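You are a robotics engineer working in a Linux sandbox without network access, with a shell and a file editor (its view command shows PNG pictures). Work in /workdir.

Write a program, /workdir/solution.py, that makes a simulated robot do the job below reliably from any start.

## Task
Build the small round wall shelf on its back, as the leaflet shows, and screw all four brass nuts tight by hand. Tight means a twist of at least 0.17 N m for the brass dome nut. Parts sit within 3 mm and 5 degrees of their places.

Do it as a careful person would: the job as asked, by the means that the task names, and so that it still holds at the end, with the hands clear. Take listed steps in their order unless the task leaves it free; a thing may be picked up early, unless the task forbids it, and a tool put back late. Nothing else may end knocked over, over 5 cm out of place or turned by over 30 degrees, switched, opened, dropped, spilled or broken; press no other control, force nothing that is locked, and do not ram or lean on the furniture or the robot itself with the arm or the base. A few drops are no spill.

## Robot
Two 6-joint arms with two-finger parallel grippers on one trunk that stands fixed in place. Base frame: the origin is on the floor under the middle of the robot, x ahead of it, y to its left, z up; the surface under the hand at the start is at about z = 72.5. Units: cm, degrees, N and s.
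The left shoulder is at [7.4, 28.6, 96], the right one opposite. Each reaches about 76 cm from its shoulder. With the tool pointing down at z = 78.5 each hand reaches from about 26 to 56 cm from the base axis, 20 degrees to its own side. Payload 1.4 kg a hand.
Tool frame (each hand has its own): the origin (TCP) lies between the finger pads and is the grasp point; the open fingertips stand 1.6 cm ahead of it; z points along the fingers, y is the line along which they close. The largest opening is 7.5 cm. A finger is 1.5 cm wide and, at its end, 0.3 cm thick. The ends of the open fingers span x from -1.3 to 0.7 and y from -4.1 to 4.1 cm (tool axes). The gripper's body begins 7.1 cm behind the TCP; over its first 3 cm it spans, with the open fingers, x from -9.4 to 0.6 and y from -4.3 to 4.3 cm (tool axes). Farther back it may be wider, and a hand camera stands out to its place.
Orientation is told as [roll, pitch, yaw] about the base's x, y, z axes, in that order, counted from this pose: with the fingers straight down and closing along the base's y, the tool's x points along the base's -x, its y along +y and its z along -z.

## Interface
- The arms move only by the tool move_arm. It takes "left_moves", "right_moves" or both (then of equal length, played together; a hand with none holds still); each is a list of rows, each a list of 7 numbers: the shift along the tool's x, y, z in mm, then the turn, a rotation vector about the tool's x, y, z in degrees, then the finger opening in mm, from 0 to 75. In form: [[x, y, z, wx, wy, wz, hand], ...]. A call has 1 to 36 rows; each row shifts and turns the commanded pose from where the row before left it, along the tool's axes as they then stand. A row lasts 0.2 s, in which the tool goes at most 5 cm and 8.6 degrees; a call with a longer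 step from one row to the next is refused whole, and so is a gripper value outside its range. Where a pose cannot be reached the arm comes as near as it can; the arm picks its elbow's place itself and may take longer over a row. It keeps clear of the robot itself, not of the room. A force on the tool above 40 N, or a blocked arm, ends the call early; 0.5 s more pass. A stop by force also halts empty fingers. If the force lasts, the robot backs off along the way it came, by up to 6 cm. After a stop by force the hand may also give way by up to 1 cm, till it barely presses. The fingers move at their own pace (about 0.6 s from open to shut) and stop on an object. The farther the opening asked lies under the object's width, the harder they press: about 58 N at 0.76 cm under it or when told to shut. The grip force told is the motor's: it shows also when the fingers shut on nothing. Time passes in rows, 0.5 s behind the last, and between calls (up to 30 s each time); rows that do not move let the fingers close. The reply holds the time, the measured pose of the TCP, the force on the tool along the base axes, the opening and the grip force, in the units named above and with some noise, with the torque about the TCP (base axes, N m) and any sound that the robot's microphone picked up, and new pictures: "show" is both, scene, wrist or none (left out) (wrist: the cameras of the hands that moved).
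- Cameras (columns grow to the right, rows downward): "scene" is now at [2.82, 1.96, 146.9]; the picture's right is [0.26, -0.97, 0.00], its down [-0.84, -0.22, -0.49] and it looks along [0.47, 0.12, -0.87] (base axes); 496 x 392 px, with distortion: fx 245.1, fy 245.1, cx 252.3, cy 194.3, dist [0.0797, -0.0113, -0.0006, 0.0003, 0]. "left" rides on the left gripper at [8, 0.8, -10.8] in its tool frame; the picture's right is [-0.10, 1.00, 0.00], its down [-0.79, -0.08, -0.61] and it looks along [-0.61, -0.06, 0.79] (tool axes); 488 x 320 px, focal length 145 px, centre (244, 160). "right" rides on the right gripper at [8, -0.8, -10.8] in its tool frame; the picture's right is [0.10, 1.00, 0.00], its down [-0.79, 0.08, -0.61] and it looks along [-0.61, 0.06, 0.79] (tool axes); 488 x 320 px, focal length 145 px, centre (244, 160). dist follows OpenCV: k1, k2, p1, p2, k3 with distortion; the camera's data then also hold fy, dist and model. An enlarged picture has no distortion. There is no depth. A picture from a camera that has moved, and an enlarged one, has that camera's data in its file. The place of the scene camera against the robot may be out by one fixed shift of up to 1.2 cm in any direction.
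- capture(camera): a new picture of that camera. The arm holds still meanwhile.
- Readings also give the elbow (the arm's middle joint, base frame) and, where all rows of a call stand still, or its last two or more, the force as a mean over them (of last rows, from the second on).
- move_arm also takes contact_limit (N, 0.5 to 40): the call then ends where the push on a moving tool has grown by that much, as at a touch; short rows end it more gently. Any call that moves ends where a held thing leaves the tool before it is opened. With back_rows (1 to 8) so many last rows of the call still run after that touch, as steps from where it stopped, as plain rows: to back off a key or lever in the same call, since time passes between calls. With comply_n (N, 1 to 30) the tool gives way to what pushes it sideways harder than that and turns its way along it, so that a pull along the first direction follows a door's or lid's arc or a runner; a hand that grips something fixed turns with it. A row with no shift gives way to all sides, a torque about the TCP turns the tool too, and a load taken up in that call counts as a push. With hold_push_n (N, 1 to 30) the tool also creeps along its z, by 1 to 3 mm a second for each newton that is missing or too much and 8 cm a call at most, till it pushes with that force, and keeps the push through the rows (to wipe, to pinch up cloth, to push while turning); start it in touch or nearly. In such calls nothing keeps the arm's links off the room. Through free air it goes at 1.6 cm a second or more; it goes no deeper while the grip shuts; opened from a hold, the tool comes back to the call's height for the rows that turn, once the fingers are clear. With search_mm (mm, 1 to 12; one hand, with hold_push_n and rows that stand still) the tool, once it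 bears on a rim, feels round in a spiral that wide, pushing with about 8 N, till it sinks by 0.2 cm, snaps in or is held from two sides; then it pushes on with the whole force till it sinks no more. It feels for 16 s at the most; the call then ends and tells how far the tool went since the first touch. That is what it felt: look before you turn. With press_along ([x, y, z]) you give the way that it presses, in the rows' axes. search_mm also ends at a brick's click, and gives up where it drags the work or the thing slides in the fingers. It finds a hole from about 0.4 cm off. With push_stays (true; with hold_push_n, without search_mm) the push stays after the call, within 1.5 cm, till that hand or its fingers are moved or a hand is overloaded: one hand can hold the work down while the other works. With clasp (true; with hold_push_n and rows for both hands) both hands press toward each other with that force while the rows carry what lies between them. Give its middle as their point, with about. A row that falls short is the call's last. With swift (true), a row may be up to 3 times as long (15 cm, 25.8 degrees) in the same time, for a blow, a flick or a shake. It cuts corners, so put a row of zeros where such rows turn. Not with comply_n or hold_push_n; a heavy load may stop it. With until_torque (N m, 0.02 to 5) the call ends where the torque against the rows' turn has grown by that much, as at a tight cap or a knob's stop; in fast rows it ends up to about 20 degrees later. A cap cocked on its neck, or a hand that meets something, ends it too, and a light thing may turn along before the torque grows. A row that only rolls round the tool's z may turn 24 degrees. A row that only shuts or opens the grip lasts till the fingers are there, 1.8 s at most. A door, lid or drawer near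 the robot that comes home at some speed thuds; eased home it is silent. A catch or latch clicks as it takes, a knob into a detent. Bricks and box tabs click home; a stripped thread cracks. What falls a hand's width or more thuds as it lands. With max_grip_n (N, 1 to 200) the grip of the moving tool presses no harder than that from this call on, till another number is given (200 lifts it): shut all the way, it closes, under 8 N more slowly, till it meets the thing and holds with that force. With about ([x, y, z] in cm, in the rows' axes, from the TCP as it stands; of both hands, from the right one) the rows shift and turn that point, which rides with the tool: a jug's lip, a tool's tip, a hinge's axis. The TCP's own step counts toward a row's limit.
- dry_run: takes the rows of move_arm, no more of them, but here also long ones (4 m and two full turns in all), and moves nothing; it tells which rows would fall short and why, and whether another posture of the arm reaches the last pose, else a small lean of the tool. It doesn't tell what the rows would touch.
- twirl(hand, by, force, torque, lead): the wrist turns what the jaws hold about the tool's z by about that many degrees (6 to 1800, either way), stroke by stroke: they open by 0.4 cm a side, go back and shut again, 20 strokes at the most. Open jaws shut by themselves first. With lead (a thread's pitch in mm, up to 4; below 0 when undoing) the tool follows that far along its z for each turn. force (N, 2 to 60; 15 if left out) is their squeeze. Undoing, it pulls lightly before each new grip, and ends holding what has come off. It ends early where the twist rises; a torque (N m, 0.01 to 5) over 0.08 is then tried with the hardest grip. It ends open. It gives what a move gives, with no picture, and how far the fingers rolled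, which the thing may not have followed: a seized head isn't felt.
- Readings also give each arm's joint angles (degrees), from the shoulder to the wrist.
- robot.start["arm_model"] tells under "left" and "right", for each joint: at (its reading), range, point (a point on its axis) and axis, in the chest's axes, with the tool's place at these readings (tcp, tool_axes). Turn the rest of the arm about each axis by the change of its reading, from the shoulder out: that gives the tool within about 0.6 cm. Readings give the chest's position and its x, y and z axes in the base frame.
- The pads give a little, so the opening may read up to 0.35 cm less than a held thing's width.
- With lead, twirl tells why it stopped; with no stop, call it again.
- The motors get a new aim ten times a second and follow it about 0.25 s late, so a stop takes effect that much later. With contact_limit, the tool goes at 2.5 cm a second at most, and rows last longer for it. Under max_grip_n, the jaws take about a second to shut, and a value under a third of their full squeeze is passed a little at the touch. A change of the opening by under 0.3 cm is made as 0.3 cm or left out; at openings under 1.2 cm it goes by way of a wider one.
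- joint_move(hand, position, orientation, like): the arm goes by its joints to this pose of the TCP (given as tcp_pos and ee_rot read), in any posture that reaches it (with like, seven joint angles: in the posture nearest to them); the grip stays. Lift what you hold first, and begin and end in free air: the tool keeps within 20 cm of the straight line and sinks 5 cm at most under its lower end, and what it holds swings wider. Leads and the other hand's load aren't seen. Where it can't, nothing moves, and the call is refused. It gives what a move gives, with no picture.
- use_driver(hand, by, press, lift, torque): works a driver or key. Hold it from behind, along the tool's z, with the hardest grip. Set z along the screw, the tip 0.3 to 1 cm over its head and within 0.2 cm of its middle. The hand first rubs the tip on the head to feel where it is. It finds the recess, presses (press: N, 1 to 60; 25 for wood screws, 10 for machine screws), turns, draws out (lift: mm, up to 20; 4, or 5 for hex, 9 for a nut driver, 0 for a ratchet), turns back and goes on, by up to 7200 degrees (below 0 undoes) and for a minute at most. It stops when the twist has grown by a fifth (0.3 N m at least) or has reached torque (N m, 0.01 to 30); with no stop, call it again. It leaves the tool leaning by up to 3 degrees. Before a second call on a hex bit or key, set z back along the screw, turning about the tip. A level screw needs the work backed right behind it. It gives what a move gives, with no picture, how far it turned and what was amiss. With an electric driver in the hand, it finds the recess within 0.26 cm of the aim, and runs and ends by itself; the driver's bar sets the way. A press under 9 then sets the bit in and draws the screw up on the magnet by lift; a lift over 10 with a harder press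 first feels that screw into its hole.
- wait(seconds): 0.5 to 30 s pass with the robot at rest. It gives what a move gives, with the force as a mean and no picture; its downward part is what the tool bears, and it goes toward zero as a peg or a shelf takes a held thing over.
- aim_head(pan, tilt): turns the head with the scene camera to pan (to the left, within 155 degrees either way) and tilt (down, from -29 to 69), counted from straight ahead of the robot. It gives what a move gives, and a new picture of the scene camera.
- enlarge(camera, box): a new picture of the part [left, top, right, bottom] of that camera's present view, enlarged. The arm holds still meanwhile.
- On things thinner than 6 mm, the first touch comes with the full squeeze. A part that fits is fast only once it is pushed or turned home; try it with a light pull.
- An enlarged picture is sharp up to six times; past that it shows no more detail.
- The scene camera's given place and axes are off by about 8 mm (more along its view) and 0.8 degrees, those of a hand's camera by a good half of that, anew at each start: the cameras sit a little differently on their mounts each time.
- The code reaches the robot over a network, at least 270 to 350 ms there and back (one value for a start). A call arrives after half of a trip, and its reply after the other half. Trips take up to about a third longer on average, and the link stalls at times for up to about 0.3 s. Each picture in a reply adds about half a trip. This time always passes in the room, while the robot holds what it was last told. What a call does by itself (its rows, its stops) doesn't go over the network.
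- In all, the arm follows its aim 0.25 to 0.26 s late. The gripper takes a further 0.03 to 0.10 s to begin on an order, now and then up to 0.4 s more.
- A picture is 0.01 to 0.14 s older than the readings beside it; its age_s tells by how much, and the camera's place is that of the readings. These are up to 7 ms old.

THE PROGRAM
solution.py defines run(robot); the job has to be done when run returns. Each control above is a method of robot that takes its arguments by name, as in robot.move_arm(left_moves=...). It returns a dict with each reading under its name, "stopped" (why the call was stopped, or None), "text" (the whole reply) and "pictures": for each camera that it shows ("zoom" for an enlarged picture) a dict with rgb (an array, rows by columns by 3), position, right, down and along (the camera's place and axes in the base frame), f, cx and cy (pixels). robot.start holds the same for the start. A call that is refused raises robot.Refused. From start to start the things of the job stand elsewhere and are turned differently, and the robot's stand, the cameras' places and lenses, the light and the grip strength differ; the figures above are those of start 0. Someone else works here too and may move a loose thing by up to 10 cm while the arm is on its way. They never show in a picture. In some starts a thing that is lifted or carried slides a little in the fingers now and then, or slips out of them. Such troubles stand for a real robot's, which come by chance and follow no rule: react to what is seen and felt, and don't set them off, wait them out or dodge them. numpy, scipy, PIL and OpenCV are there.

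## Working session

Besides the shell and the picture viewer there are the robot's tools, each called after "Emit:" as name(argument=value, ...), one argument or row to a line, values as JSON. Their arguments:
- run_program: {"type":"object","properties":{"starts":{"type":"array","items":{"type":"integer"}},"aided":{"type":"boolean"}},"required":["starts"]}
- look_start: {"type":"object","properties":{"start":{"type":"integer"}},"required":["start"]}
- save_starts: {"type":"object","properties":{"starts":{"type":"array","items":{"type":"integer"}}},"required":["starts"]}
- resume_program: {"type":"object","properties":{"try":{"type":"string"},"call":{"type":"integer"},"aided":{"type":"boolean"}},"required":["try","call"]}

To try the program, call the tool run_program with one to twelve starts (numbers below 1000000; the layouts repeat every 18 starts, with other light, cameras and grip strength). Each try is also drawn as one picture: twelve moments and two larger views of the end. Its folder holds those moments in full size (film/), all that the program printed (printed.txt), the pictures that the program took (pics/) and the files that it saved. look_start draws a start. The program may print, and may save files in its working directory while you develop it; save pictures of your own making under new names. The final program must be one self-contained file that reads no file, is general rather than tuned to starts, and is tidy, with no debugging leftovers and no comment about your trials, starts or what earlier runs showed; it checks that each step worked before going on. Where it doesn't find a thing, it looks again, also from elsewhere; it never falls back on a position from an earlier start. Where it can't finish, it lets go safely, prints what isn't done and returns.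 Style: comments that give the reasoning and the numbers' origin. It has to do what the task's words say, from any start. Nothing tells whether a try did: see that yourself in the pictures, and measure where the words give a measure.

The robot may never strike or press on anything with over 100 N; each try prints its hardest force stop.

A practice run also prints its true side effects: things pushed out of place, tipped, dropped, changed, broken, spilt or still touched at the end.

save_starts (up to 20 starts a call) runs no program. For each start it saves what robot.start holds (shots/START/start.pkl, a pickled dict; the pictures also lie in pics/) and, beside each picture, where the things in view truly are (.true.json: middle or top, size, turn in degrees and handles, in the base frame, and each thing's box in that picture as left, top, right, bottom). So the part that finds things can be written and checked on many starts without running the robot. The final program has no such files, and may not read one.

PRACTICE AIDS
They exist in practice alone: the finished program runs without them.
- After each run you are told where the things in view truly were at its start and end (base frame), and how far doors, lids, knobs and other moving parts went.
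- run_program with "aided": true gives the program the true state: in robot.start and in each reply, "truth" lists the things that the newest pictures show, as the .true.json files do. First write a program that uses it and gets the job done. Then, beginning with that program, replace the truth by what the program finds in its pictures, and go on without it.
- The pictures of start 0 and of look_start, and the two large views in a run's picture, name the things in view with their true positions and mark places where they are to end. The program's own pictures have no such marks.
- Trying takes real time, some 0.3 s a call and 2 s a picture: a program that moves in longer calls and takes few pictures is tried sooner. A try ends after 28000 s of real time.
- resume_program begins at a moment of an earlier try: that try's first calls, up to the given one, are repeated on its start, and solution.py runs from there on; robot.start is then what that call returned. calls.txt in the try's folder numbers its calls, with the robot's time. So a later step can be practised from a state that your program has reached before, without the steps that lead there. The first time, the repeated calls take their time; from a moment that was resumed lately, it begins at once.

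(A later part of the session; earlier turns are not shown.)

```bash
cd /workdir; cat src/45_small.py src/60_nuts.py src/70_run.py
```

```text
# ---------------------------------------------------------------- picking up spacers and nuts

PARTS_END = -35                 # where along the board the small parts are laid out
LEANS = range(-40, 46, 5)       # beyond these the gripper's body or its camera meets the board
EASY_LEAN = 15                  # puts the wrist above the fingertips, so that a push goes straight down
FINGER_PLAY = 0.55              # between each open finger and a small part
STANDS, LIES = 10, 60           # degrees of tilt up to which a part stands, and from which it lies on its side
RELAY_COST = 30                 # a grip more awkward than this is worse than moving the part first
SMALL_WEIGHT = {"spacer": 0.02, "nut": 0.3}     # N, from their sizes in plastic and brass


def tip_corner(lean):
    """The point of the fingertips' edge, a little inside its lower corner, that is aimed at a part."""
    return np.array([0.08 + lean / 120, 0, FINGERTIP])


def small_grip(part, centre, yaw, lean, tilt=0.0):
    """The hand's pose round a small part's centre.

    The fingertips end about 1.5 mm above a standing part's underside, and well past the middle of a
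    lying one. A part aslant rests on some edge, so there they go only just past its middle.
    """
    R = hand_axes(yaw, lean)
    depth = part.height / 2 - 0.27 if tilt < STANDS else 0.2 if tilt < LIES else 0.45
    return pose(centre - depth * Z - R @ tip_corner(lean), R)


class Grip:
    """A way to hold a small part: the hand's yaw and lean, and the width between the fingers."""

    def __init__(self, part, yaw, lean, width):
        self.part, self.yaw, self.lean, self.width = part, yaw, lean, width
        self.opening = width + 2 * FINGER_PLAY

    @property
    def T(self):
        return small_grip(self.part, self.part.centre, self.yaw, self.lean, self.part.tilt())


class Picker(Cell):
    """Finds the small parts, picks them up and, where that helps, sets them down elsewhere."""

    def room_for(self, arm, T, opening, obstacles):
        """How clear the hand is of everything at a pose near the board, and on its way down to it."""
        points = apply(T, gripper_points(opening, arm.camera.local))
        tips, rest = np.split(points, [TIP_POINTS])
        floors = [box_solid([-200, -200, 0], [200, 200, TABLE_Z]), *self.board.solids()]
        # The fingertips are steered by sight; the rest of the hand sways, and gets more room.
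        return min(clearance(tips, obstacles), 15 * clearance(tips, floors),
                   0.4 * clearance(rest, obstacles), 0.7 * clearance(rest, floors),
                   *(0.5 * clearance(points + lift * Z, [PLATE]) for lift in (0, 3, 6, 9)))

    def awkwardness(self, arm, T, opening, obstacles, least_room):
        """A cost for working at a pose near the board."""
        room = self.room_for(arm, T, opening, obstacles) if arm.may_reach(T) else 0
        if room <= least_room:
            return np.inf
        return arm.strain([T, shifted(T, 3 * Z)]) + 50 * max(0, least_room + 0.7 - room)

    def grips(self, arm, part, lean_costs):
        """The ways in which an arm can take a part with these leans, each with its cost, best first."""
        outward, axis = arm.bearing(part.centre)[0], part.T[:3, 2]
        toward, tilt = np.arctan2(axis[1], axis[0]) / DEG, part.tilt()
        if tilt < STANDS:
            ways = [(outward + k, 2 * part.radius, 0) for k in range(-165, 180, 15)]
        elif tilt < LIES:   # the jaws will turn a slanting part square to them
            ways = [(toward + k, 2 * part.radius + 0.7 * abs(np.sin(k * DEG)), 60 * abs(np.sin(k * DEG)))
                    for k in range(-180, 180, 15)]
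        else:               # by its round side, or else by its ends
            ends = NUT_HIGH if part.kind == "nut" else SPACER_HIGH
            ways = [(toward + k, *((ends, 120) if k % 180 else (2 * part.radius, 0))) for k in (-90, 0, 90, 180)]
        options = [(cost + lean_cost + abs(wrapped(yaw - outward)) / 4, Grip(part, yaw, lean, width))
                   for yaw, width, cost in ways for lean, lean_cost in lean_costs.items()]
        obstacles = self.near_obstacles(part)
        return best_first(options, lambda grip: self.awkwardness(arm, grip.T, grip.opening, obstacles, 0.2))

    # ---- finding one

    def view_from_above(self, arm, point, again=0):
        """Brings the hand's camera over a point; asked again, from another side."""
        part, obstacles = SmallPart("nut", pose(point)), self.near_obstacles(None)
        outward = arm.bearing(point)[0]
        liked = outward + (0, 45, -45)[again % 3]
        ways = itertools.product(range(-120, 121, 30), range(-15, 46, 15), (5, 9, 15), (0, 5))
        options = [(abs(swing) / 3 + abs(lean - EASY_LEAN) + 6 * lift + 4 * beyond,
                    small_grip(part, part.centre + lift * Z + beyond * X, liked + swing, lean))
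                   for swing, lean, lift, beyond in ways]
        _, T = cheapest(options, lambda T: self.awkwardness(arm, T, 4.0, obstacles, 0.8))
        if T is not None:
            arm.opening = 4.0
            self.travel(arm, arm.solve(T))
        return T is not None

    def failures_at(self, part):
        return sum(np.linalg.norm(point - part.centre) < 2 for point in self.failures)

    def misgivings(self, part):
        """Grows with how unlikely it is that a coloured patch is a part."""
        return 0.4 * self.failures_at(part) + max(0, self.off_board(part.centre)) / 3 + 3 * max(0, 0.75 - part.merit)

    def searches(self):
        """Looks for the small parts, each time more widely."""
        def head_view(y):
            self.note_loose(self.photo(None, block_points(self.board.T @ pose([0, y, 0]), 19, 15, 1), 0))

        head_view(PARTS_END)
        yield
        for arm in self.arms:
            self.park(arm)
        for y in (-48, 40, 15, -10, PARTS_END):
            head_view(y)
        yield
        for x, y in ((-15, -35), (0, -38), (13, -35), (-15, -18), (0, -20), (13, -18), (-15, 0), (0, 0), (12, 0),
                     (-15, 18), (12, 18)):
            point = apply(self.board.T, [x, y, 0])
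            arm = self.nearest_arm(point)
            if self.view_from_above(arm, point):
                picture = self.photo(arm, [point], 11)
                self.look(arm, [picture])
                self.note_loose(picture, point)
                yield

    def nearest_arm(self, point):
        return min(self.arms, key=lambda arm: arm.bearing(point)[1])

    def candidates(self, kind):
        for _ in self.searches():
            likely = [part for part in self.loose if part.kind == kind and self.misgivings(part) < 1]
            if likely:
                return likely
        return sorted((part for part in self.loose if part.kind == kind), key=self.misgivings)[:1]

    def inspect(self, arm, guess):
        """Looks at a candidate from close by; returns the part as it lies, or None."""
        if not self.view_from_above(arm, guess.T[:3, 3], self.failures_at(guess)):
            return None
        picture = self.photo(arm, [guess.centre], 7)
        self.look(arm, [picture])
        self.note_loose(picture, guess.centre)
        # Under glare its colour may not stand out, though its outline does.
        guess = next((part for part in self.loose
                      if part.kind == guess.kind and np.linalg.norm(part.centre - guess.centre) < 2), guess)
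        part = self.identify(picture, guess)
        if part is not None:
            self.loose = [other for other in self.loose if other is not guess] + [part]
        return part

    # ---- taking it

    def pick(self, arm, grip):
        """Takes a part, looking again on the way down since it may have been moved; returns whether it is held."""
        def seen():
            part.cov = part.cov + sliding(0.03, 1)
            return self.look(arm, [self.photo(arm, [part.centre], 5)], [part])

        part, arm.opening = grip.part, grip.opening
        self.travel(arm, arm.solve(shifted(grip.T, 2.4 * Z)))
        if not seen():
            return False
        arm.settle(shifted(grip.T, 2.4 * Z), (0.2, 0.2, 0.5, 2, 2, 3), FINGERTIP * Z)
        arm.follow(arm.line(shifted(grip.T, 0.1 * Z), 0.8), free=False)
        held = seen()
        if held:
            arm.settle(grip.T, (0.2, 0.2, 0.11, 2, 2, 4), FINGERTIP * Z)
            held = arm.grip(part, grip.width, SMALL_WEIGHT[part.kind], np.zeros(3))
        if not held:
            arm.let_go(grip.opening)
        else:
            self.loose.remove(part)
            part.local[1, 3] -= (inverse(arm.tool.T) @ pose(part.centre))[1, 3]      # the jaws centre it
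            self.look(arm, [self.photo(arm, [part.centre], 5)], [part])
            note('in hand', apply(inverse(arm.tool.T), part.centre), 'height %.2f' % (part.T[2, 3] - BOARD_Z), 'tilt %.1f' % part.tilt())  #D
        arm.lift(2.5)
        return held

    def free_spots(self, part, taker, lean_costs):
        """Clear places on the board from which `taker` could take a part well, with the costs of that."""
        def best_grip(point):
            return next(self.grips(taker, SmallPart(part.kind, pose(point)), lean_costs), (np.inf,))[0]

        obstacles, spots = self.near_obstacles(part), []
        for x, y in itertools.product(np.arange(-14.5, 15, 2.4), np.arange(-44, -10, 2.4)):
            point = apply(self.board.T, [x, y, 0])
            room = min(clearance(point[None] + 0.5 * Z, obstacles),
                       np.linalg.norm((point - self.hoop.T[:3, 3])[:2]) - RING_OUTER)
            if room > 2.4:      # an arm works best about 38 cm from its shoulder, and away from the plate
                spots.append((abs(taker.bearing(point)[1] - 38) - 2 * min(room, 5) + max(0, 27 - point[0]), point))
        spots.sort(key=lambda spot: spot[0])
        return list(itertools.islice(best_first(spots[:24], best_grip), 8))

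    def set_down_pose(self, arm, grip, point):
        """The cost of setting a part down at a point as upright as may be, and the hand's axes placed at that point.

        A part let go within 40 degrees of upright falls on to its base, as it is wider than high.
        """
        part, obstacles, options = grip.part, self.near_obstacles(grip.part) + self.beyond_board(), []
        local = inverse(grip.T) @ part.T
        outward = arm.bearing(point)[0]
        for lean in LEANS:
            tilt = part.tilt(hand_axes(0, lean) @ local[:3, 2])
            if part.tilt() > STANDS or lean == grip.lean:
                cost = tilt + 3 * max(0, tilt - 35)
                options += [(cost + abs(swing) / 4, pose(point, hand_axes(outward + swing, lean)))
                            for swing in range(-105, 106, 15)]
        return cheapest(options, lambda T: self.awkwardness(
            arm, self.lowered(arm, part.shape, local, T), grip.opening, obstacles, 0.7))

    @staticmethod
    def lowered(arm, shape, local, T):
        """The hand's pose, turned as T, that has a held part over T's place and just on the board."""
        part = apply(local, shape.edges[:, 0]) @ T[:3, :3].T
        fingers = gripper_points(2.0, arm.camera.local)[:TIP_POINTS] @ T[:3, :3].T
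        lowest = min(part[:, 2].min(), fingers[:, 2].min() - 0.1)
        return shifted(T, -np.r_[part.mean(0)[:2], lowest])

    def relay(self, arm, part, taker, lean_costs):
        """Moves a part to where `taker` can take it with one of the given leans; returns whether it did."""
        def best_spot(grip):
            return cheapest(spots, lambda point: self.set_down_pose(arm, grip, point)[0])

        # A part that does not stand is first stood up within this arm's reach; for that, the side
        # from which it is taken matters as well as the lean.
        stands = part.tilt() < STANDS
        spots = self.free_spots(part, taker, lean_costs) if stands else self.free_spots(part, arm, {EASY_LEAN: 0})
        grips = [way for lean in LEANS for way in itertools.islice(
            self.grips(arm, part, {lean: abs(lean - EASY_LEAN) / 2}), 1 if stands else 3)]
        cost, grip = cheapest(sorted(grips, key=lambda way: way[0])[:16], lambda grip: best_spot(grip)[0])
        if grip is None:
            return False
        _, T = self.set_down_pose(arm, grip, best_spot(grip)[1])
        note('relay', arm.side, 'yaw %.0f lean %d cost %.0f' % (grip.yaw, grip.lean, cost), 'to', T[:3, 3], T[:3, 2], 'set-down %.0f' % self.set_down_pose(arm, grip, T[:3, 3])[0], 'room %.2f' % self.room_for(arm, self.lowered(arm, part.shape, inverse(grip.T) @ part.T, T), grip.opening, self.near_obstacles(part)), arm.solve(self.lowered(arm, part.shape, inverse(grip.T) @ part.T, T)), 'pick', part.centre, 'room %.2f' % self.room_for(arm, grip.T, grip.opening, self.near_obstacles(part)), arm.solve(grip.T), 'spots', [round(c) for c, _ in spots])  #D
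        if not self.pick(arm, grip):
            return False
        self.travel(arm, arm.solve(shifted(self.lowered(arm, part.shape, part.local, T), 2.4 * Z)))
        self.look(arm, [self.photo(arm, [T[:3, 3]], 9)], [part])
        arm.follow(arm.line(self.lowered(arm, part.shape, part.local, T), 0.6), free=False)
        arm.let_go(grip.opening)
        arm.lift(3)
        self.loose.append(SmallPart(part.kind, pose(T[:3, 3])))
        return True

    def fetch(self, arm, kind, lean_costs):
        """Ends with a part upright in this arm's fingers, at one of the given leans; returns the grip."""
        def direct(part):
            return next(self.grips(arm, part, lean_costs if part.tilt() < STANDS else {}), (np.inf, None))

        def trouble(option):
            part, cost = option
            return 60 * self.misgivings(part) + min(cost, limit + self.nearest_arm(part.centre).bearing(part.centre)[1] / 10)

        limit = RELAY_COST
        for _ in range(14):
            options = [(part, direct(part)[0]) for part in self.candidates(kind)]
            if not options:
                break
            guess, cost = min(options, key=trouble)
            hand = arm if cost < limit and self.failures_at(guess) % 3 < 2 else self.nearest_arm(guess.centre)
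            part = self.inspect(hand, guess)
            cost, grip = direct(part) if part is not None and hand is arm else (np.inf, None)
            if grip is not None:
                note('direct', arm.side, 'yaw %.0f lean %d cost %.0f' % (grip.yaw, grip.lean, cost), part.centre, 'room %.2f' % self.room_for(arm, grip.T, grip.opening, self.near_obstacles(part)), arm.solve(grip.T))  #D
                if self.pick(arm, grip):
                    return grip
            elif part is not None:
                stood = part.tilt() < STANDS
                if self.relay(hand, part, arm, lean_costs):
                    limit += 2 * RELAY_COST * stood     # it now lies as well as it can
                    continue
            self.failures.append(guess.centre)
        raise Trouble(f"no {kind} could be picked up")


# ---------------------------------------------------------------- screwing the nuts on

PITCH = 0.1                         # an M6 thread
THREAD_START = ROD_TIP - 0.3        # the height at which a nut sits on its rod before it is turned
MOST_TURN = 4500                    # degrees; twice what the 6 mm of thread take
SNUG, TIGHT = 0.12, 0.34            # N m: well over a free nut's drag, and twice the 0.17 asked for
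HOLD_DOWN = 4                       # N on the nut: the thread takes, and the light shelf stays put
NUT_OPENING = 4.8
SWING_LIFT = 2.6                    # a swinging hand may sag by a centimetre, and must not hook the hoop


class Spanner:
    """A hand that swings round a rod to turn its nut. It leans, so the whole arm takes part."""

    def __init__(self, cell, arm, nut, rod, height, lean, stroke):
        self.cell, self.arm, self.nut, self.rod, self.height = cell, arm, nut, rod, height
        self.first, self.last = stroke
        self.middle, self.turned, self.stand = (self.first + self.last) / 2, 0.0, self.nut_at(0)[:2, 3]
        # The hand's pose round the nut; the fingertips keep 4.5 mm above the hoop.
        self.around = small_grip(nut, (NUT_SIDE / 2 + 0.3) * Z, 0, lean)

    def yaw(self):
        return self.middle + wrapped(np.arctan2(-self.arm.tool.T[0, 1], self.arm.tool.T[1, 1]) / DEG - self.middle)

    def nut_at(self, yaw):
        return upright(apply(self.cell.hoop.T, rod_foot(self.rod) + self.height * Z), yaw)

    def hand_at(self, yaw, lift=0.0):
        return shifted(self.nut_at(yaw) @ self.around, lift * Z)

    def arc(self, hold, end, step):
        """Postures, `step` degrees apart, that swing the hand toward a yaw with this pose against the nut."""
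        path = [self.arm.q]
        for yaw in np.linspace(self.yaw(), end, int(abs(end - self.yaw()) / step) + 2)[1:]:
            q = self.arm.solve(self.nut_at(yaw) @ hold, path[-1])
            if q is None:
                break
            path.append(q)
        return path[1:] or path

    def look(self):
        """Finds the hoop and the nut's height anew; returns the gap under the nut."""
        before = self.cell.hoop.T  #D
        self.cell.note_seated(self.nut, pose(rod_foot(self.rod) + self.height * Z))
        self.nut.cov = spread([0.02, 0.02, 0.15], 0.3)
        self.cell.hoop.cov = self.cell.hoop.cov + sliding(0.04, 0.2)
        self.cell.watch(self.arm, self.nut)
        self.height = max(NUT_SEAT, (self.height + self.nut.local[2, 3]) / 2)
        note('NUT turned %.0f yaw %.0f gap %.2f' % (self.turned, self.yaw(), self.nut.local[2, 3] - NUT_SEAT), 'w %.1f' % self.arm.width, 'hand off', twist_between(self.hand_at(self.yaw()), self.arm.tool.T)[:3], 'hoop', twist_between(before, self.cell.hoop.T)[[0, 1, 5]] / [1, 1, DEG], self.cell.hoop.T[:2, 3], '%.1f' % heading(self.cell.hoop.T), nut_truth(self))  #D
        if np.linalg.norm(self.nut_at(0)[:2, 3] - self.stand) > 2:
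            raise Trouble("the shelf has moved, and the strokes no longer suit it")
        return self.nut.local[2, 3] - NUT_SEAT

    def come_over(self):
        """Comes from afar to a nut that is on its rod."""
        self.arm.opening = NUT_OPENING
        self.cell.travel(self.arm, self.arm.solve(self.hand_at(self.middle, SWING_LIFT + 0.5)))
        self.look()

    def rise(self):
        """Opens, and lifts the fingers clear of the hoop."""
        if self.arm.opening == 0:
            self.arm.let_go(NUT_OPENING)
        for _ in range(3):
            if twist_between(self.hand_at(self.yaw()), self.arm.tool.T)[2] > SWING_LIFT - 0.7:
                return
            self.arm.follow(self.arm.line(self.hand_at(self.yaw(), SWING_LIFT), 1.0))
        raise Trouble("the hand does not come up from the nut")

    def take_hold(self, yaw):
        """Swings to a yaw above the nut, comes down and shuts the fingers, but only at the right height."""
        for _ in range(3):
            self.rise()
            self.arm.follow(self.arc(shifted(self.around, SWING_LIFT * Z), yaw, 12), swift=True)
            reached = self.yaw()
            note('SWUNG', twist_between(self.hand_at(reached, SWING_LIFT), self.arm.tool.T)[:3])  #D
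            self.arm.follow(self.arm.line(self.hand_at(reached, 0.2), 0.6))
            self.look()
            if self.arm.settle(self.hand_at(reached), (0.25, 0.3, 0.2, 2, 2, 8), FINGERTIP * Z, tries=6) < 1.4:
                self.arm.set_opening(0)
                note('HOLD', twist_between(self.hand_at(self.yaw()), self.arm.tool.T)[:3], self.arm.width)  #D
                if abs(self.arm.width - 2 * NUT_RADIUS) < PAD_GIVE:
                    return
        raise Trouble("the fingers miss the nut")

    def turn_to(self, yaw, step, torque):
        """Turns the nut clockwise toward a yaw, by so many degrees a row; returns whether it withstood a torque."""
        before = self.yaw()
        hold = inverse(self.nut_at(before)) @ self.arm.tool.T     # keeping to this strains the shelf least
        self.arm.follow(self.arc(hold, yaw, step), free=False, push=HOLD_DOWN, until_torque=torque)
        self.turned += before - self.yaw()
        self.height = max(NUT_SEAT, self.height - PITCH * (before - self.yaw()) / 360)
        note('STROKE %.2f by %.0f' % (torque, before - self.yaw()), repr(self.arm.stopped)[:60], self.arm.moment, self.arm.width, twist_between(self.hand_at(self.yaw()), self.arm.tool.T)[:3])  #D
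        return "torque" in self.arm.stopped

    def tighten(self):
        """Turns on slowly, so that the stop comes in time; returns whether the nut withstood the full twist."""
        self.take_hold(min(self.first, self.middle + 35))
        withstood = self.turn_to(max(self.last, self.middle - 35), 2.5, TIGHT)
        self.rise()
        if withstood and self.look() > 2 * SEATED:
            raise Trouble("the nut is stuck above the hoop")
        return withstood

    def screw_down(self):
        """Runs the nut down and tightens it, and leaves the hand open above it."""
        for _ in range(100):
            if self.arm.opening > 0:
                self.take_hold(self.first)
            if self.turn_to(self.last, 7, SNUG) and any(self.tighten() for _ in range(2)):
                return
            self.rise()
            if self.turned > MOST_TURN:
                break
        raise Trouble("the nut does not get tight")


# ---------------------------------------------------------------- the job

ATTEMPTS = 6    # for each step; after a failed one the hands are cleared and everything is looked for again


class Job(Fitter):

    def __init__(self, robot):
        super().__init__(robot)
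        self.tried = set()      # the rods to which a spacer has been carried
        self.nuts = {}          # the nut that has been carried to each rod

    def prepare(self):
        """Parks the arms, finds the parts, and finds the errors of the cameras and the arms."""
        for arm in self.arms:
            arm.follow(arm.ramp(arm.q, PARKED, 4.0))
            arm.jump(PARKED)
            if not any(self.calibrate_camera(arm) for _ in range(3)):
                raise Trouble(f"the {arm.side} camera does not show its fingers")
        for pan in HEAD_PANS:
            try:
                self.survey(pan)
                break
            except Trouble:
                if pan == HEAD_PANS[-1]:
                    raise
        for arm in self.arms:
            self.calibrate_arm(arm)

    def return_to(self, rod):
        """A hand above the nut that the head sees on a rod, or None if there is none."""
        self.things = [thing for thing in self.things if thing is not self.nuts[rod]]
        nut = self.shows_at("nut", rod, np.linspace(NUT_SEAT, THREAD_START, 3))
        if nut is None:
            return None
        arm, stances = self.stances_at_rod("nut", rod, NUT_SEAT)
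        lean = min(stances, key=lambda lean: stances[lean][0])
        spanner = Spanner(self, arm, nut, rod, max(NUT_SEAT, nut.local[2, 3]), lean, stances[lean][2])
        self.nuts[rod] = nut
        spanner.come_over()
        return spanner

    def fit_nut(self, rod):
        # An attempt that was broken off may have left one there.
        spanner = self.return_to(rod) if rod in self.nuts else None
        if spanner is None:
            arm, stances = self.stances_at_rod("nut", rod, NUT_SEAT)
            lean = self.fetch_for(arm, "nut", stances)
            self.nuts[rod] = arm.held
            spanner = Spanner(self, arm, arm.held, rod, THREAD_START, lean, stances[lean][2])
            seat = self.round_seat(arm, rod, THREAD_START, spanner.first, lean)
            self.bring_over(arm, seat)
            self.start_on_rods(arm, seat, "nut")
            arm.held = arm.load = None      # the rod bears it now
        spanner.screw_down()

    def check_nut(self, rod):
        """Tries a nut again: tightening the others may have let the stack under it settle."""
        spanner = self.return_to(rod)
        if spanner is None:
            raise Trouble("it does not show on its rod")
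        if not spanner.tighten():
            spanner.screw_down()

    def steps(self):
        """The leaflet's steps. Far rods come first, as the hand leans over the near ones."""
        names = {rod: f"{('far', 'near')[rod[0]]} {'left' if rod[1] > 0 else 'right'}" for rod in RODS}
        rods = sorted(RODS, key=lambda rod: rod[1])
        return [("the long plank", self.fit_plank, 0), ("the short plank", self.fit_plank, 1),
                *((f"the {names[rod]} spacer", self.fit_spacer, rod) for rod in rods),
                ("the front hoop", self.fit_front_hoop),
                *((f"the {names[rod]} nut", self.fit_nut, rod) for rod in rods),
                *((f"the check of the {names[rod]} nut", self.check_nut, rod) for rod in rods[-2::-1])]

    def clear_hands(self):
        """Empties the hands and parks them."""
        for arm in self.arms:
            if arm.held is not None:
                self.put_back(arm)
            if arm.opening == 0:
                arm.let_go(max(4.0, arm.width + 1.5))
            self.park(arm)

    def put_back(self, arm):
        """Sets a held part down where it was taken from; a big one that is on the rods stays there."""
        part = arm.held
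        if part in self.seats and self.on_rods(part, self.seats[part]):
            return arm.let_go(4.0)
        try:
            self.travel(arm, arm.solve(shifted(arm.taken_from @ inverse(part.local), 4.5 * Z)))
            self.look(arm, [self.photo(arm, outline_points(part), 4)], [part])
            home = arm.taken_from @ inverse(part.local)
            arm.settle(shifted(home, 4 * Z), (0.2, 0.2, 0.5, 1, 1, 1), part.local[:3, 3])
            arm.follow(arm.line(home, 0.7), free=False)
        except Dropped:
            pass
        arm.let_go(max(4.0, arm.width + 1.5))

    def attempt(self, name, action, *arguments):
        """Does a step, beginning anew where it goes wrong; returns whether it was done."""
        for attempt in range(ATTEMPTS):
            try:
                if attempt:
                    self.clear_hands()
                    self.find_again()
                action(*arguments)
                return True
            except (Trouble, self.robot.Refused) as trouble:
                print(f"{name}: {trouble}")
                note('TROUBLE', name, repr(trouble))  #D
        return False

    def build(self):
        """Does the steps in their order; returns the names of those left undone."""
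        steps = self.steps()
        steps = steps[self.done:getattr(self, 'stop', 99)]  #D
        while steps and self.attempt(*steps[0]):
            self.done += 1; checkpoint(self, steps[0][0])  #D
            steps.pop(0)
        return [name for name, *_ in steps]
```

```bash
cd /workdir; cat src/50_job.py
```

```text
# ---------------------------------------------------------------- putting parts on the rods

# How closely a part is lined up (three shifts, three turns), and the pushes (N) that it gets in turn to
# enter. The holes leave 0.08 cm all round; those of the front hoop are snug and take 2 to 3 N each.
FITS = {"plank": ((0.04, 0.04, 0.22, 0.8, 0.8, 0.2), (0, 2)),
        "spacer": ((0.035, 0.035, 0.22, 2, 2, 8), (0, 2)),
        "hoop": ((0.04, 0.04, 0.22, 0.6, 0.6, 0.2), (4, 8)),
        "nut": ((0.035, 0.035, 0.22, 1.5, 1.5, 8), (2, 3.5))}
SEATED = 0.15       # twice the scatter of a height taken from pictures
ENTERED = 0.13      # a nut goes 0.25 cm over a rod's tip before it is turned; on top of it, it reads 0
ASTRAY = 0.4        # a hole further than this from its rod's middle is beside the rod
COCKED = 0.9        # one hole so much deeper than another is 2.5 degrees; at 4.5 a plank wedges


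class Fitter(Picker):
    """Threads held parts on to the rods."""

    def pictures_of(self, arm, part, wide=True):
        """Pictures of a part on the hoop from the hand and from the head; of a small one, close-ups."""
        points = outline_points(part, self.hoop)
        if not isinstance(part, SmallPart):
            return [self.photo(arm, points, 1), self.photo(None, points, 1)]
        pictures = [self.photo(arm, [part.centre - Z], 4.5), self.photo(None, [part.centre], 1)]
        return pictures + [self.photo(arm, points, 1)] if wide else pictures

    def watch(self, arm, part, coarse=True):
        """Finds where a part at the hand is against the hoop."""
        part.cov = part.cov + spread([0.03, 0.01, 0.03], [0.1, 0.2, 0.1])
        self.hoop.cov = self.hoop.cov + sliding(0.02, 0.05)
        if not self.look(arm, self.pictures_of(arm, part, coarse), [part, self.hoop], coarse):
            if coarse:
                raise Trouble("the part or the back hoop is not where it was")
            self.watch(arm, part)

    def gauge_front(self, arm):
        """Finds how the front hoop lies on the rods.

        Under a push it rolls in the fingers, and its upper edges are easily taken for its
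        lower ones. So fits are begun from several depths and tilts, till one is beyond doubt.
        """
        front, holder, random = self.front, self.front.parent, np.random.default_rng(0)
        front.attach(self.hoop, spread([0.1, 0.1, 0.3], [1.5, 1.5, 0.3]))
        self.hoop.cov = self.hoop.cov + sliding(0.05, 0.2)
        pictures, free, found = self.pictures_of(arm, front), [arm.tool, front, self.hoop], []
        before = [(frame.local, frame.cov) for frame in free]
        while len(found) < 8 and all(share < 0.88 for share, _ in found):
            if found:
                front.local = twisted(front.local, np.sqrt(np.diag(front.cov)) * random.standard_normal(6))
            found.append((fit(pictures, self.things, free, self.things)[front][0], front.local))
            for frame, (local, cov) in zip(free, before):
                frame.local, frame.cov = local, cov
        front.local, front.cov = max(found, key=lambda item: item[0])[1], spread(0.05, 0.25)
        seen = self.look(arm, pictures, [front, self.hoop])
        front.attach(holder, spread(0.04, 0.2))
        note('GAUGE', np.array([share for share, _ in found]), self.depths(front))  #D
        if not seen:
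            raise Trouble("the two hoops are not where they were")

    def entry(self, part, seat, depth=0.0):
        """The hand's pose that has the held part over its seat, its underside so far below the rods' tips."""
        return self.hoop.T @ shifted(seat, (ROD_TIP - depth - seat[2, 3]) * Z) @ inverse(part.local)

    @staticmethod
    def depths(part):
        """How far each of a part's holes has come down over its rod's tip."""
        return BOARD_Z + ROD_TIP - apply(part.T, part.shape.holes)[:, 2]

    def on_rods(self, part, seat):
        """Whether a part has its holes over the rods that lead to this seat."""
        holes, rods = (apply(T, part.shape.holes)[:, None, :2] for T in (part.T, self.hoop.T @ seat))
        return np.linalg.norm(holes - rods[:, 0], axis=2).min(1).max() < ASTRAY and self.depths(part).mean() > ENTERED

    def is_seated(self, part, seat):
        return self.on_rods(part, seat) and self.depths(part).min() > ROD_TIP - seat[2, 3] - SEATED

    def bring_over(self, arm, seat):
        def above(lift):
            q = arm.solve(self.entry(part, seat, -0.6))
            if q is None:
                raise Trouble("a rod is out of reach")
            return q - lift * SHOULDER

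        part = arm.held
        self.travel(arm, above(2))
        part.cov = part.cov + spread([0.1, 0.05, 0.1], [0.5, 0.7, 0.5])
        self.watch(arm, part)
        # A rock of every joint both ways finds the middles of their dead bands under this load.
        for goal in (above(1.2) + 1.5 * np.array([1, -1, -1, -1, 1, 1]), above(1.2)):
            arm.follow(arm.ramp(arm.q, goal))

    def line_up(self, arm, seat, tolerance, depth):
        """Sets the part a little above a depth on the rods, so that the shoulder alone will take it past."""
        def settle(tries):
            return arm.settle(self.entry(arm.held, seat, depth), tolerance, arm.held.local[:3, 3], 0.4, tries)

        looks, tries = (2, 3) if depth else (5, 7)      # on the rods there is less to choose
        for _ in range(looks):
            settle(tries)
            self.watch(arm, arm.held, False)
            if settle(0) < 1.4:
                break
        note('pre', arm.miss(self.entry(arm.held, seat, depth), arm.held.local[:3, 3], 0.4)[0] / [1, 1, 1, DEG, DEG, DEG], 'bias', arm.bias)  #D

    def lower(self, arm, seat, depth, enough, pushes, straight, gently=False):
        """Lowers the part toward a depth, pushing harder each time; returns whether it got far `enough`, and level.

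        A rod is thicker below its thread, and parts catch on that step. Once the rods hold a part
        from the sides, it is wiggled as it is pushed. Lowered `gently`, it is wiggled all the way,
        and so slides off the step while it still bears only lightly on it.
        """
        part = arm.held
        for push in pushes:
            wiggle = push > 0 and self.depths(part).max() > 0.45
            if straight:
                path = arm.line(self.entry(part, seat, depth), 0.7)
                self.hoop.cov = self.hoop.cov + sliding(0.05, 0.2)
            else:
                step = (self.depths(part).mean() - depth) / arm.jacobian(arm.q, part.T[:3, 3])[2, 1] * SHOULDER
                path = [arm.q + step * share for share in np.linspace(0, 1, 29 if gently else 5)[1:]]
            arm.follow(path, free=False, push=push, wiggle=wiggle or gently)
            if part is self.front:
                self.gauge_front(arm)
            else:
                self.watch(arm, part, straight)
            depths = self.depths(part)
            note('SLIDE' if straight else 'DIP', 'to %.1f push %.0f' % (depth, push), depths, 'rel', twist_between(self.entry(part, seat) @ part.local, part.T)[[0, 1, 3, 4, 5]] / [1, 1, DEG, DEG, DEG], 'lack', path[-1] - arm.q)  #D
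            if np.ptp(depths) > COCKED or (depths.mean() > ENTERED and not self.on_rods(part, seat)):
                return False
            if depths.min() > enough:
                return True
        return False

    def dip(self, arm, seat, kind, depth, attempt):
        """Lines the part up just above a depth and lowers it past that.

        A leaning hand's tip creeps forward as it touches, so it aims a little short. Pictures may
        be out by more than the holes' play, so each attempt aims at the next point of a spiral.
        """
        tolerance, pushes = FITS[kind]
        aim = 0.03 * unit(arm.tool.T[:3, 0] * [1, 1, 0])
        aim = aim + turn(Z * 2.4 * max(attempt - 1, 0)) @ aim * 1.5 * np.sqrt(attempt)
        self.line_up(arm, shifted(seat, aim @ self.hoop.T[:3, :3]), tolerance, depth)
        gently = kind == "spacer" and depth > 0     # by then the planks weigh the hoop down
        self.lower(arm, seat, depth + 0.8, depth + 0.28, pushes, straight=False, gently=gently)

    def back_off(self, arm, seat, depth):
        """Lifts the part to just above a depth, straight up if it is beside its rod."""
        note('SNAG', depth)  #D
        if not self.on_rods(arm.held, seat):
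            arm.lift(self.depths(arm.held).max() + 0.5, 0.4)
        else:
            arm.follow(arm.line(self.entry(arm.held, seat, depth - 0.45), 0.4), free=False)
        self.watch(arm, arm.held)

    def start_on_rods(self, arm, seat, kind):
        """Gets the held part's holes over the rods' tips."""
        for attempt in range(10):
            self.dip(arm, seat, kind, 0, attempt)
            if self.on_rods(arm.held, seat):
                return
            self.back_off(arm, seat, 0)
        raise Trouble("it does not go over the rods' tips")

    def slide_down(self, arm, seat, kind):
        """Slides the part down to a seat. Where it hangs up, it is lifted a little and lined up anew."""
        part, way = arm.held, ROD_TIP - seat[2, 3]
        for attempt in range(8):
            reached, moving = self.depths(part).min(), True
            while moving and ENTERED < reached < way - SEATED:
                # Short steps till it is well on: up to there, a hole that hangs up lets the part cock.
                depth = min(reached + (0.9 if reached < 2 else 4), way + 0.35)
                moving = self.lower(arm, seat, depth, min(reached + 0.25, way - SEATED), (0, 2, 4), straight=True)
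                reached = self.depths(part).min()
            if reached > way - 0.6 and self.on_rods(part, seat):
                return      # its own weight does the rest
            if reached > 0.45 and self.on_rods(part, seat):
                self.back_off(arm, seat, reached)
                self.dip(arm, seat, kind, reached, attempt)
            else:
                self.back_off(arm, seat, 0)
                self.start_on_rods(arm, seat, kind)
        self.back_off(arm, seat, 0)
        raise Trouble("it does not slide down")

    def put_on_hoop(self, arm, seat, kind, opening, short=0.0):
        """Threads the held part on, lets go so far `short` of its seat, and checks that it lies there."""
        part = arm.held
        self.bring_over(arm, seat)
        self.start_on_rods(arm, seat, kind)
        self.slide_down(arm, shifted(seat, short * Z), kind)
        arm.let_go(opening)
        part.parent, part.local = self.hoop, seat
        for _ in range(3):
            part.cov = spread([0.04, 0.04, 0.4], 0.3)
            self.watch(arm, part)
            note('LEFT', twist_between(seat, part.local) / [1, 1, 1, DEG, DEG, DEG])  #D
            if part.local[2, 3] < seat[2, 3] + 2 * SEATED:
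                return self.note_seated(part, seat)
            arm.set_opening(0)      # a nip shakes it down
            arm.set_opening(opening)
        part.attach(None, part.cov)
        raise Trouble("it does not sit on its seat")

    def note_seated(self, part, seat):
        part.parent, part.local = self.hoop, seat
        if part not in self.things:
            self.things.append(part)

    def shows_at(self, kind, rod, heights):
        """A small part that the head sees on a rod at about one of these heights, or None."""
        parts = [SmallPart(kind, pose(rod_foot(rod) + z * Z), spread([0.06, 0.06, 0.15], 0.5)) for z in heights]
        picture, found = self.photo(None, [apply(self.hoop.T, parts[0].centre)], 1), []
        for part in parts:
            part.parent = self.hoop
            found.append((fit([picture], [part], [part], self.things)[part][0], part))
        share, part = max(found, key=lambda item: item[0])
        note('SHOWS', kind, rod, '%.2f' % share, part.local[:3, 3])  #D
        return part if share > 0.7 else None

    # ---- the planks and the front hoop

    def choose_grip(self, arm, part, seat, options, opening):
        """The cheapest of some hand poses, in a big part's frame, that serve both where it lies and at its seat.

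        Also returns how far short of the seat to let go: a hand that leans far would meet a rod.
        """
        def surcharge(option):
            grip, short = option
            poses = [shifted(self.hoop.T @ seat @ grip, lift * Z) for lift in (short, ROD_TIP + 0.6 - seat[2, 3])]
            if (any(clearance(apply(T, rest), others) < 0.6 for T in (part.T @ grip, *poses))
                    or clearance(apply(grip, rest), part.shape.solids) < 0.7
                    or clearance(apply(part.T @ grip, tips), others + self.board.solids()) < 0.1):
                return np.inf
            return arm.strain([part.T @ grip]) + arm.strain(poses)

        others = self.near_obstacles(part)
        tips, rest = np.split(gripper_points(opening, arm.camera.local), [TIP_POINTS])
        options = [(cost + 12 * short, (grip, short)) for cost, grip in options for short in (0, 0.8, 1.6)]
        cost, option = cheapest(options, surcharge)
        if option is None:
            raise Trouble("no grip on it is in reach")
        note('grip %.0f' % cost, option[1], option[0][:3, 3], option[0][:3, 2], arm.solve(part.T @ option[0]))  #D
        return option

    def take(self, arm, part, seat, options, opening, width, weight, middle):
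        """Picks up a big part, looking again on the way down; returns how far short of its seat to let go."""
        def see(doubt):
            part.cov, points = doubt, outline_points(part)
            if not self.look(arm, [self.photo(arm, points, 4), self.photo(None, points, 2)], [part]):
                raise Trouble("it is not where it was")

        arm.opening = opening
        for height in (9.0, 4.5):
            grip, short = self.choose_grip(arm, part, seat, options, opening - 1)
            self.travel(arm, arm.solve(shifted(part.T @ grip, height * Z)))
            see(sliding(0.05, 0.1))
        arm.settle(shifted(part.T @ grip, height * Z), (0.4, 0.4, 0.6, 2, 2, 2))
        arm.follow(arm.line(part.T @ grip))
        see(sliding(0.05, 0.1))
        arm.settle(part.T @ grip, (0.15, 0.2, 0.25, 0.7, 0.7, 0.7))
        if not arm.grip(part, width, weight, middle):
            raise Trouble("the fingers missed it")
        see(part.cov)
        arm.lift(4, 0.8)
        see(spread([0.1, 0.03, 0.1], [0.3, 1.5, 0.3]))
        note('grip is', twist_between(inverse(grip), part.local) / [1, 1, 1, DEG, DEG, DEG])  #D
        return short

    def fit_plank(self, bar):
        plank = self.planks[bar]
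        arm, seat = self.nearest_arm(plank.T[:3, 3]), self.seats[plank]
        if self.is_seated(plank, shifted(seat, SEATED * Z)):
            return self.note_seated(plank, seat)
        # A plank is the same either way round: its own y is taken to point away from the arm.
        if (plank.T[:3, 3] - arm.pivots[0]) @ plank.T[:3, 1] < 0:
            plank.local = plank.local @ upright(np.zeros(3), 180)
        options = []        # as upright, as deep and as near the middle as reach allows
        for lean in range(10, 76, 5):
            # The gripper's body has to stay above the plank's edge.
            depth = min(2.2, 7.1 * np.cos(lean * DEG) - 0.6 * np.sin(lean * DEG) - 1.4)
            options += [(lean + 3 * offset - 8 * depth, pose([0, -offset, PLANK_HIGH - depth], hand_axes(90, lean)))
                        for offset in (0, 2, 4, 6, 8)]
        short = self.take(arm, plank, seat, options, 4.5, PLANK_THICK, PLANK_WEIGHT[bar], PLANK_HIGH / 2 * Z)
        self.put_on_hoop(arm, seat, "plank", 4.5, short)

    def fit_front_hoop(self):
        seat = self.seats[self.front]
        if not self.on_rods(self.front, seat):
            self.start_front_hoop(seat)
        self.front.attach(self.hoop, spread(0.04, 0.2))
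        for _ in range(12):
            if self.is_seated(self.front, seat):
                return self.note_seated(self.front, seat)
            self.press_front_hoop(seat)
        raise Trouble("it does not go down")

    def start_front_hoop(self, seat):
        """Sets the front hoop on the rods and pushes it down as far as it will go level.

        Once it is on, it is never lifted: the whole shelf would come up with it.
        """
        arm, options = self.nearest_arm(self.front.T[:3, 3]), []
        # Across a bar, near its middle, with the fingertips reaching past it where there is room.
        for x, y, tip, yaw, lean in itertools.product(BAR_X, (0, -2.5, 2.5), (-0.45, 0.25), (-90, 90), range(-10, 36, 5)):
            R = hand_axes(yaw, lean)
            cost = abs(x) + 3 * abs(y) + 30 * tip + abs(lean - EASY_LEAN) / 2
            options.append((cost, pose([x, y, tip] - R @ tip_corner(lean), R)))
        self.take(arm, self.front, seat, options, 4.5, 2 * BAR_HALF, HOOP_WEIGHT, np.zeros(3))
        self.bring_over(arm, seat)
        self.start_on_rods(arm, seat, "hoop")
        for push in (5, 8, 11, 14, 17):
            depths = self.depths(self.front)
            if self.is_seated(self.front, seat) or np.ptp(depths) > COCKED:
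                break
            self.lower(arm, seat, depths.mean() + 0.3, np.inf, [push], straight=True)
        arm.let_go(4.0)
        self.gauge_front(arm)
        arm.lift(2.5)

    def press_front_hoop(self, seat):
        """Presses with shut fingertips on the bar, toward the hole that stands highest."""
        depths, way = self.depths(self.front), ROD_TIP - seat[2, 3]
        hole = depths.argmin()
        (bar, side), lag = RODS[hole], depths[hole ^ 1] - depths[hole]      # against the bar's other hole
        spot = np.array([BAR_X[bar], side * (ROD_Y[bar] - 3.2) * min(lag / 0.25, 1), HOOP_THICK])
        ways = [(cost, arm, hand_axes(yaw, lean)) for arm in self.arms
                for lean, (cost, yaw, _) in self.stances(arm, SmallPart("spacer", self.front.T @ pose(spot))).items()]
        if not ways:
            raise Trouble("a corner of it is out of reach")
        _, arm, R = min(ways, key=lambda way: way[0])
        note('PRESS', arm.side, spot, R[:, 2])  #D

        def above(gap):
            return pose(apply(self.front.T, spot) + gap * Z - R @ [0.55, 0, FINGERTIP], R)

        arm.opening = 0
        self.travel(arm, arm.solve(above(2.5)))
        self.gauge_front(arm)
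        arm.follow(arm.line(above(0.7), 0.8))
        arm.settle(above(0.7), (0.15, 0.15, 0.35, 3, 3, 5), FINGERTIP * Z)
        for push in (3, 6, 9, 12, 16, 20, 25):
            arm.follow(arm.line(above(-0.3), 0.4), free=False, push=push)
            self.gauge_front(arm)
            note('PRESSED %d' % push, self.depths(self.front), 'tip', twist_between(above(0), arm.tool.T)[:3])  #D
            # Half a centimetre ahead of the others is as far as it goes without cocking.
            if (self.depths(self.front)[hole] > min(way - SEATED / 2, depths[hole] + 0.35)
                    or np.linalg.norm(twist_between(above(0), arm.tool.T)[:2]) > BAR_HALF):
                break
        arm.lift(2.5)

    # ---- spacers and nuts

    def stances(self, arm, part):
        """For each lean that serves for a small part on its rod: a cost, the best yaw and the range of yaws round it."""
        def strain(yaw, lean):
            poses = [small_grip(part, part.centre + lift * Z, yaw, lean) for lift in (0, 3.5)]
            clear = arm.may_reach(poses[0]) and all(
                clearance(apply(T, points), obstacles) > 0.7 and clearance(apply(T, points), [PLATE]) > 2 for T in poses)
            return arm.strain(poses) if clear else np.inf

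        points = gripper_points(2 * part.radius + 2 * FINGER_PLAY, arm.camera.local)[TIP_POINTS:]
        obstacles, swings, found = self.near_obstacles(None), np.arange(-90, 91, 15), {}
        yaws = arm.bearing(part.centre)[0] + swings
        for lean in range(0, max(LEANS) + 1, 5):
            strains = np.array([strain(yaw, lean) for yaw in yaws])
            costs = strains + abs(swings) / 4 + abs(lean - 20) / 2
            low = high = best = costs.argmin()
            while low > 0 and strains[low - 1] < strains[best] + 20:
                low -= 1
            while high < len(yaws) - 1 and strains[high + 1] < strains[best] + 20:
                high += 1
            # A nut takes six turns, so short strokes are dear; they also show that the arm is cramped.
            strokes = 6 * 360 / max(yaws[high] - yaws[low], 1)
            found[lean] = costs[best] + strokes, yaws[best], (yaws[high], yaws[low])
        least = min(cost for cost, *_ in found.values())
        return {lean: stance for lean, stance in found.items() if stance[0] < least + 15}

    def stances_at_rod(self, kind, rod, height):
        """The arm for a rod and its stances there. The arm that is far from the parts may need them passed over."""
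        part = SmallPart(kind, self.hoop.T @ pose(rod_foot(rod) + height * Z))
        handy = self.nearest_arm(apply(self.board.T, PARTS_END * Y))
        stances = {arm: self.stances(arm, part) for arm in self.arms}
        options = [(cost + 12 * (arm is not handy), arm) for arm in self.arms for cost, *_ in stances[arm].values()]
        if not options:
            raise Trouble("its rod is out of reach")
        _, arm = min(options, key=lambda option: option[0])
        note('stances', arm.side, rod, {k: (round(c), round(y), round(r[0] - r[1])) for k, (c, y, r) in stances[arm].items()})  #D
        return arm, stances[arm]

    def fetch_for(self, arm, kind, stances):
        """Picks up a part at a lean that serves at its rod; returns that lean."""
        least = min(cost for cost, *_ in stances.values())
        return self.fetch(arm, kind, {lean: stance[0] - least for lean, stance in stances.items()}).lean

    def round_seat(self, arm, rod, height, yaw, lean):
        """The seat of the round part in this hand, turned to suit the hand's yaw."""
        turned = hand_axes(yaw, lean) @ arm.held.local[:3, :3]
        return upright(rod_foot(rod) + height * Z, heading(turned) - heading(self.hoop.T))

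    def fit_spacer(self, rod):
        # An attempt that was broken off may have left one there.
        spacer = self.shows_at("spacer", rod, [SPACER_SEAT]) if rod in self.tried else None
        if spacer is not None:
            return self.note_seated(spacer, pose(rod_foot(rod) + SPACER_SEAT * Z))
        arm, stances = self.stances_at_rod("spacer", rod, SPACER_SEAT)
        lean = self.fetch_for(arm, "spacer", stances)
        self.tried.add(rod)
        seat = self.round_seat(arm, rod, SPACER_SEAT, stances[lean][1], lean)
        self.put_on_hoop(arm, seat, "spacer", 2 * (SPACER_RADIUS + FINGER_PLAY))
```

```bash
cd /workdir; ls runs | tail -20; grep -h STOPPED runs/02[5-9]*/*/notes.txt runs/02[5-9]*/notes.txt 2>/dev/null | grep -v torque | cut -c1-260 | sort | uniq -c | sort -rn | head -40; cat dev/build.py; ls dev
```

```text
026_start24
026_start27
026_start29
026_start32
026_start33
026_start34
027_start36
027_start37
027_start38
027_start39
027_start40
027_start41
027_start42
027_start45
027_start47
027_start50
027_start51
027_start52
028_start39
029_start38
      1 [965 1889s 4210] STOPPED stopped in row 1 (left hand): the force on the tool passed its limit at 40 N (the readings are from after the stop); the commanded pose is now the measured one [] [59.05 66.11 52.63 27.92 81.18 -9.94]
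      1 [941 1823s 3996] STOPPED stopped in row 7 (left hand): the arm was blocked (hand on something outside); the commanded pose is now the measured one [] [ 58.62  64.83  54.72  20.01  81.84 -10.9 ]
      1 [940 1821s 3981] STOPPED stopped in row 5 (left hand): the arm was blocked (hand on something outside); the commanded pose is now the measured one [] [ 58.6   64.26  55.92  18.61  81.81 -11.01]
      1 [811 1317s 2337] STOPPED None ['right hand out of reach, approached as far as the arm can: row 1 (row 1: the arm is stretched; short by 0.7 cm and 1.0 degrees)'] [ 22.37  71.31  18.01  58.6   62.39 -33.03]
      1 [805 1497s 3056] STOPPED stopped in row 1 (right hand): the force on the tool passed its limit at 40 N (the readings are from after the stop); the commanded pose is now the measured one [] [ 49.86  17.1  106.57  56.4  109.6   89.51]
      1 [789 1379s 2729] STOPPED None ["right hand out of reach, approached as far as the arm can: row 1 (row 1: the arm can't take that pose from this posture; short by 0.8 cm and 1.0 degrees)"] [ 15.77  71.87  17.09  72.82  52.6  -61.99]
      1 [765 1253s 2207] STOPPED None ["right hand out of reach, approached as far as the arm can: row 2 (row 2: the arm can't take that pose from this posture; short by 0.4 cm and 1.0 degrees)"] [ 22.3   74.39  17.42  61.45  61.77 -35.1 ]
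      1 [730 1194s 2090] STOPPED stopped in row 5 (right hand): the force on the tool passed its limit at 40 N (the readings are from after the stop); the commanded pose is now the measured one [] [29.16 54.11 54.29 34.38 99.49 15.  ]
      1 [698 1013s 1832] STOPPED stopped in row 7 (left hand): the force on the tool passed its limit at 47 N (the readings are from after the stop); the commanded pose is now the measured one t: 1012.9
      1 [697 1011s 1826] STOPPED stopped in row 7 (left hand): the force on the tool passed its limit at 42 N (the readings are from after the stop); the commanded pose is now the measured one t: 1010.8
      1 [696 1009s 1820] STOPPED stopped in row 7 (left hand): the force on the tool passed its limit at 48 N (the readings are from after the stop); the commanded pose is now the measured one t: 1008.6
      1 [695 1006s 1814] STOPPED stopped in row 18 (left hand): the force on the tool passed its limit at 51 N (the readings are from after the stop); the commanded pose is now the measured one t: 1006.5
      1 [650 1126s 1851] STOPPED None ['right hand out of reach, approached as far as the arm can: row 2 (row 2: joint 4 at its end (1 is at the shoulder); short by 1.1 cm and 2.0 degrees)'] [ -0.37  32.2   54.3   85.79  85.22 -49.91]
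      1 [649 1125s 1850] STOPPED None ['right hand out of reach, approached as far as the arm can: row 2 (row 2: joint 4 at its end (1 is at the shoulder); short by 2.2 cm and 5.0 degrees)'] [  3.67  34.99  52.09  85.68  84.11 -52.29]
      1 [648 1124s 1849] STOPPED None ['right hand out of reach, approached as far as the arm can: row 2 (row 2: joint 4 at its end (1 is at the shoulder); short by 1.3 cm and 2.0 degrees)'] [  6.19  36.07  51.2   85.52  83.32 -54.16]
      1 [647 1122s 1849] STOPPED None ['right hand out of reach, approached as far as the arm can: row 2 (row 2: joint 4 at its end (1 is at the shoulder); short by 1.2 cm and 2.0 degrees)'] [ 10.21  38.87  48.68  85.3   82.11 -56.73]
      1 [646 1121s 1848] STOPPED None ['right hand out of reach, approached as far as the arm can: row 2 (row 2: joint 4 at its end (1 is at the shoulder); short by 2.5 cm and 5.0 degrees)'] [ 14.49  40.73  47.25  85.13  81.02 -59.17]
      1 [645 1120s 1847] STOPPED None ['right hand out of reach, approached as far as the arm can: row 2 (row 2: joint 4 at its end (1 is at the shoulder); short by 1.7 cm and 3.0 degrees)'] [ 17.01  43.35  44.48  84.89  80.14 -60.9 ]
      1 [644 1118s 1846] STOPPED None ['right hand out of reach, approached as far as the arm can: row 2 (row 2: joint 4 at its end (1 is at the shoulder); short by 2.6 cm and 5.0 degrees)'] [ 20.57  45.9   42.4   84.61  78.84 -63.24]
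      1 [643 1117s 1845] STOPPED None ['right hand out of reach, approached as far as the arm can: row 2 (row 2: joint 4 at its end (1 is at the shoulder); short by 2.7 cm and 5.0 degrees)'] [ 23.39  47.98  40.04  84.44  78.18 -64.99]
      1 [642 1116s 1844] STOPPED None ['right hand out of reach, approached as far as the arm can: row 2 (row 2: joint 4 at its end (1 is at the shoulder); short by 1.8 cm and 3.0 degrees)'] [ 25.9   51.29  36.42  83.84  77.11 -66.98]
      1 [641 1115s 1844] STOPPED None ['right hand out of reach, approached as far as the arm can: row 2 (row 2: joint 4 at its end (1 is at the shoulder); short by 2.6 cm and 5.0 degrees)'] [ 29.59  53.56  33.71  83.54  75.89 -69.11]
      1 [640 1113s 1843] STOPPED None ['right hand out of reach, approached as far as the arm can: row 2 (row 2: joint 4 at its end (1 is at the shoulder); short by 2.8 cm and 5.0 degrees)'] [ 32.5   56.51  30.92  82.92  74.75 -70.91]
      1 [639 1112s 1842] STOPPED None ['right hand out of reach, approached as far as the arm can: row 5 (row 5: joint 4 at its end (1 is at the shoulder); short by 1.2 cm and 2.0 degrees)'] [ 34.21  58.06  29.1   82.42  74.   -73.01]
      1 [564 900s 1451] STOPPED stopped in row 2 (right hand): the force on the tool passed its limit at 40 N (the readings are from after the stop); the commanded pose is now the measured one [] [ 36.03  52.46  49.2   63.02 112.1   60.28]
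      1 [553 900s 1515] STOPPED None t: 899.9
      1 [450 769s 591] STOPPED stopped in row 3 (right hand): the held thing left the tool; the commanded pose is now the measured one t: 768.6
      1 [399 720s 866] STOPPED None t: 720.1
      1 [390 699s 846] STOPPED None t: 699.2
      1 [381 679s 827] STOPPED None t: 678.6
      1 [372 658s 805] STOPPED None t: 657.9
      1 [37 73s 76] STOPPED stopped in row 6 (right hand): the held thing left the tool; the commanded pose is now the measured one t: 73.0
      1 [284 458s 594] STOPPED None t: 458.1
      1 [2315 4943s 10804] STOPPED stopped in row 10 (left hand): the arm was blocked (hand on something outside); the commanded pose is now the measured one [] [ 23.84  45.68  94.53 -21.48 102.99  13.4 ]
      1 [2314 4939s 10768] STOPPED stopped in row 10 (left hand): the arm was blocked (hand on something outside); the commanded pose is now the measured one [] [ 23.92  45.93  93.91 -20.8  103.59  13.22]
      1 [2313 4936s 10732] STOPPED stopped in row 10 (left hand): the arm was blocked (hand on something outside); the commanded pose is now the measured one [] [ 23.89  46.05  93.32 -19.57 103.63  13.22]
      1 [2312 4932s 10694] STOPPED stopped in row 10 (left hand): the arm was blocked (hand on something outside); the commanded pose is now the measured one [] [ 23.9   46.13  92.76 -18.57 103.71  13.27]
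      1 [2311 4929s 10656] STOPPED stopped in row 10 (left hand): the arm was blocked (hand on something outside); the commanded pose is now the measured one [] [ 23.92  46.28  92.13 -17.48 103.92  13.29]
      1 [2310 4926s 10616] STOPPED stopped in row 10 (left hand): the arm was blocked (hand on something outside); the commanded pose is now the measured one [] [ 23.93  46.47  91.02 -15.47 103.92  13.19]
      1 [2309 4922s 10574] STOPPED stopped in row 9 (left hand): the arm was blocked (hand on something outside); the commanded pose is now the measured one [] [ 23.91  46.87  89.11 -12.22 103.89  13.09]
"""build.py [script.py [checkpoint.pkl]] : dev build;  build.py final : the clean program"""
import sys,glob,base64,zlib,re
src=''.join(open(f).read() for f in sorted(glob.glob('/workdir/src/*.py')))
if sys.argv[1]=='final':
    src=''.join(l for l in src.splitlines(True) if not l.rstrip().endswith('#D'))
else:
    src+=open('/workdir/dev/harness.py').read()+open(sys.argv[1]).read()
    if len(sys.argv)>2: src+='\n_CK=%r\n'%['/workdir/'+f for f in sys.argv[2:]]
compile(src,'solution.py','exec');open('/workdir/solution.py','w').write(src)
arm0.py
base.py
bias.py
build.py
cal.pkl
cal.py
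cal2.py
cal3.py
calls.py
col.py
drift.py
fing.py
fits.py
g.pkl
geo.py
geo2.py
geo3.py
geo4.py
harness.py
kin.py
lib.py
m.png
m2.png
mock.py
mont.py
n.sh
p1.py
pm.py
reach.py
refit.py
s1.py
s2.py
sp.py
t1.py
t_gauge.py
t_link.py
t_plan.py
t_spots.py
t_st.py
t_tilt.py
t_tilt2.py
tw.py
vis0.py
x1.py
zs.py
```

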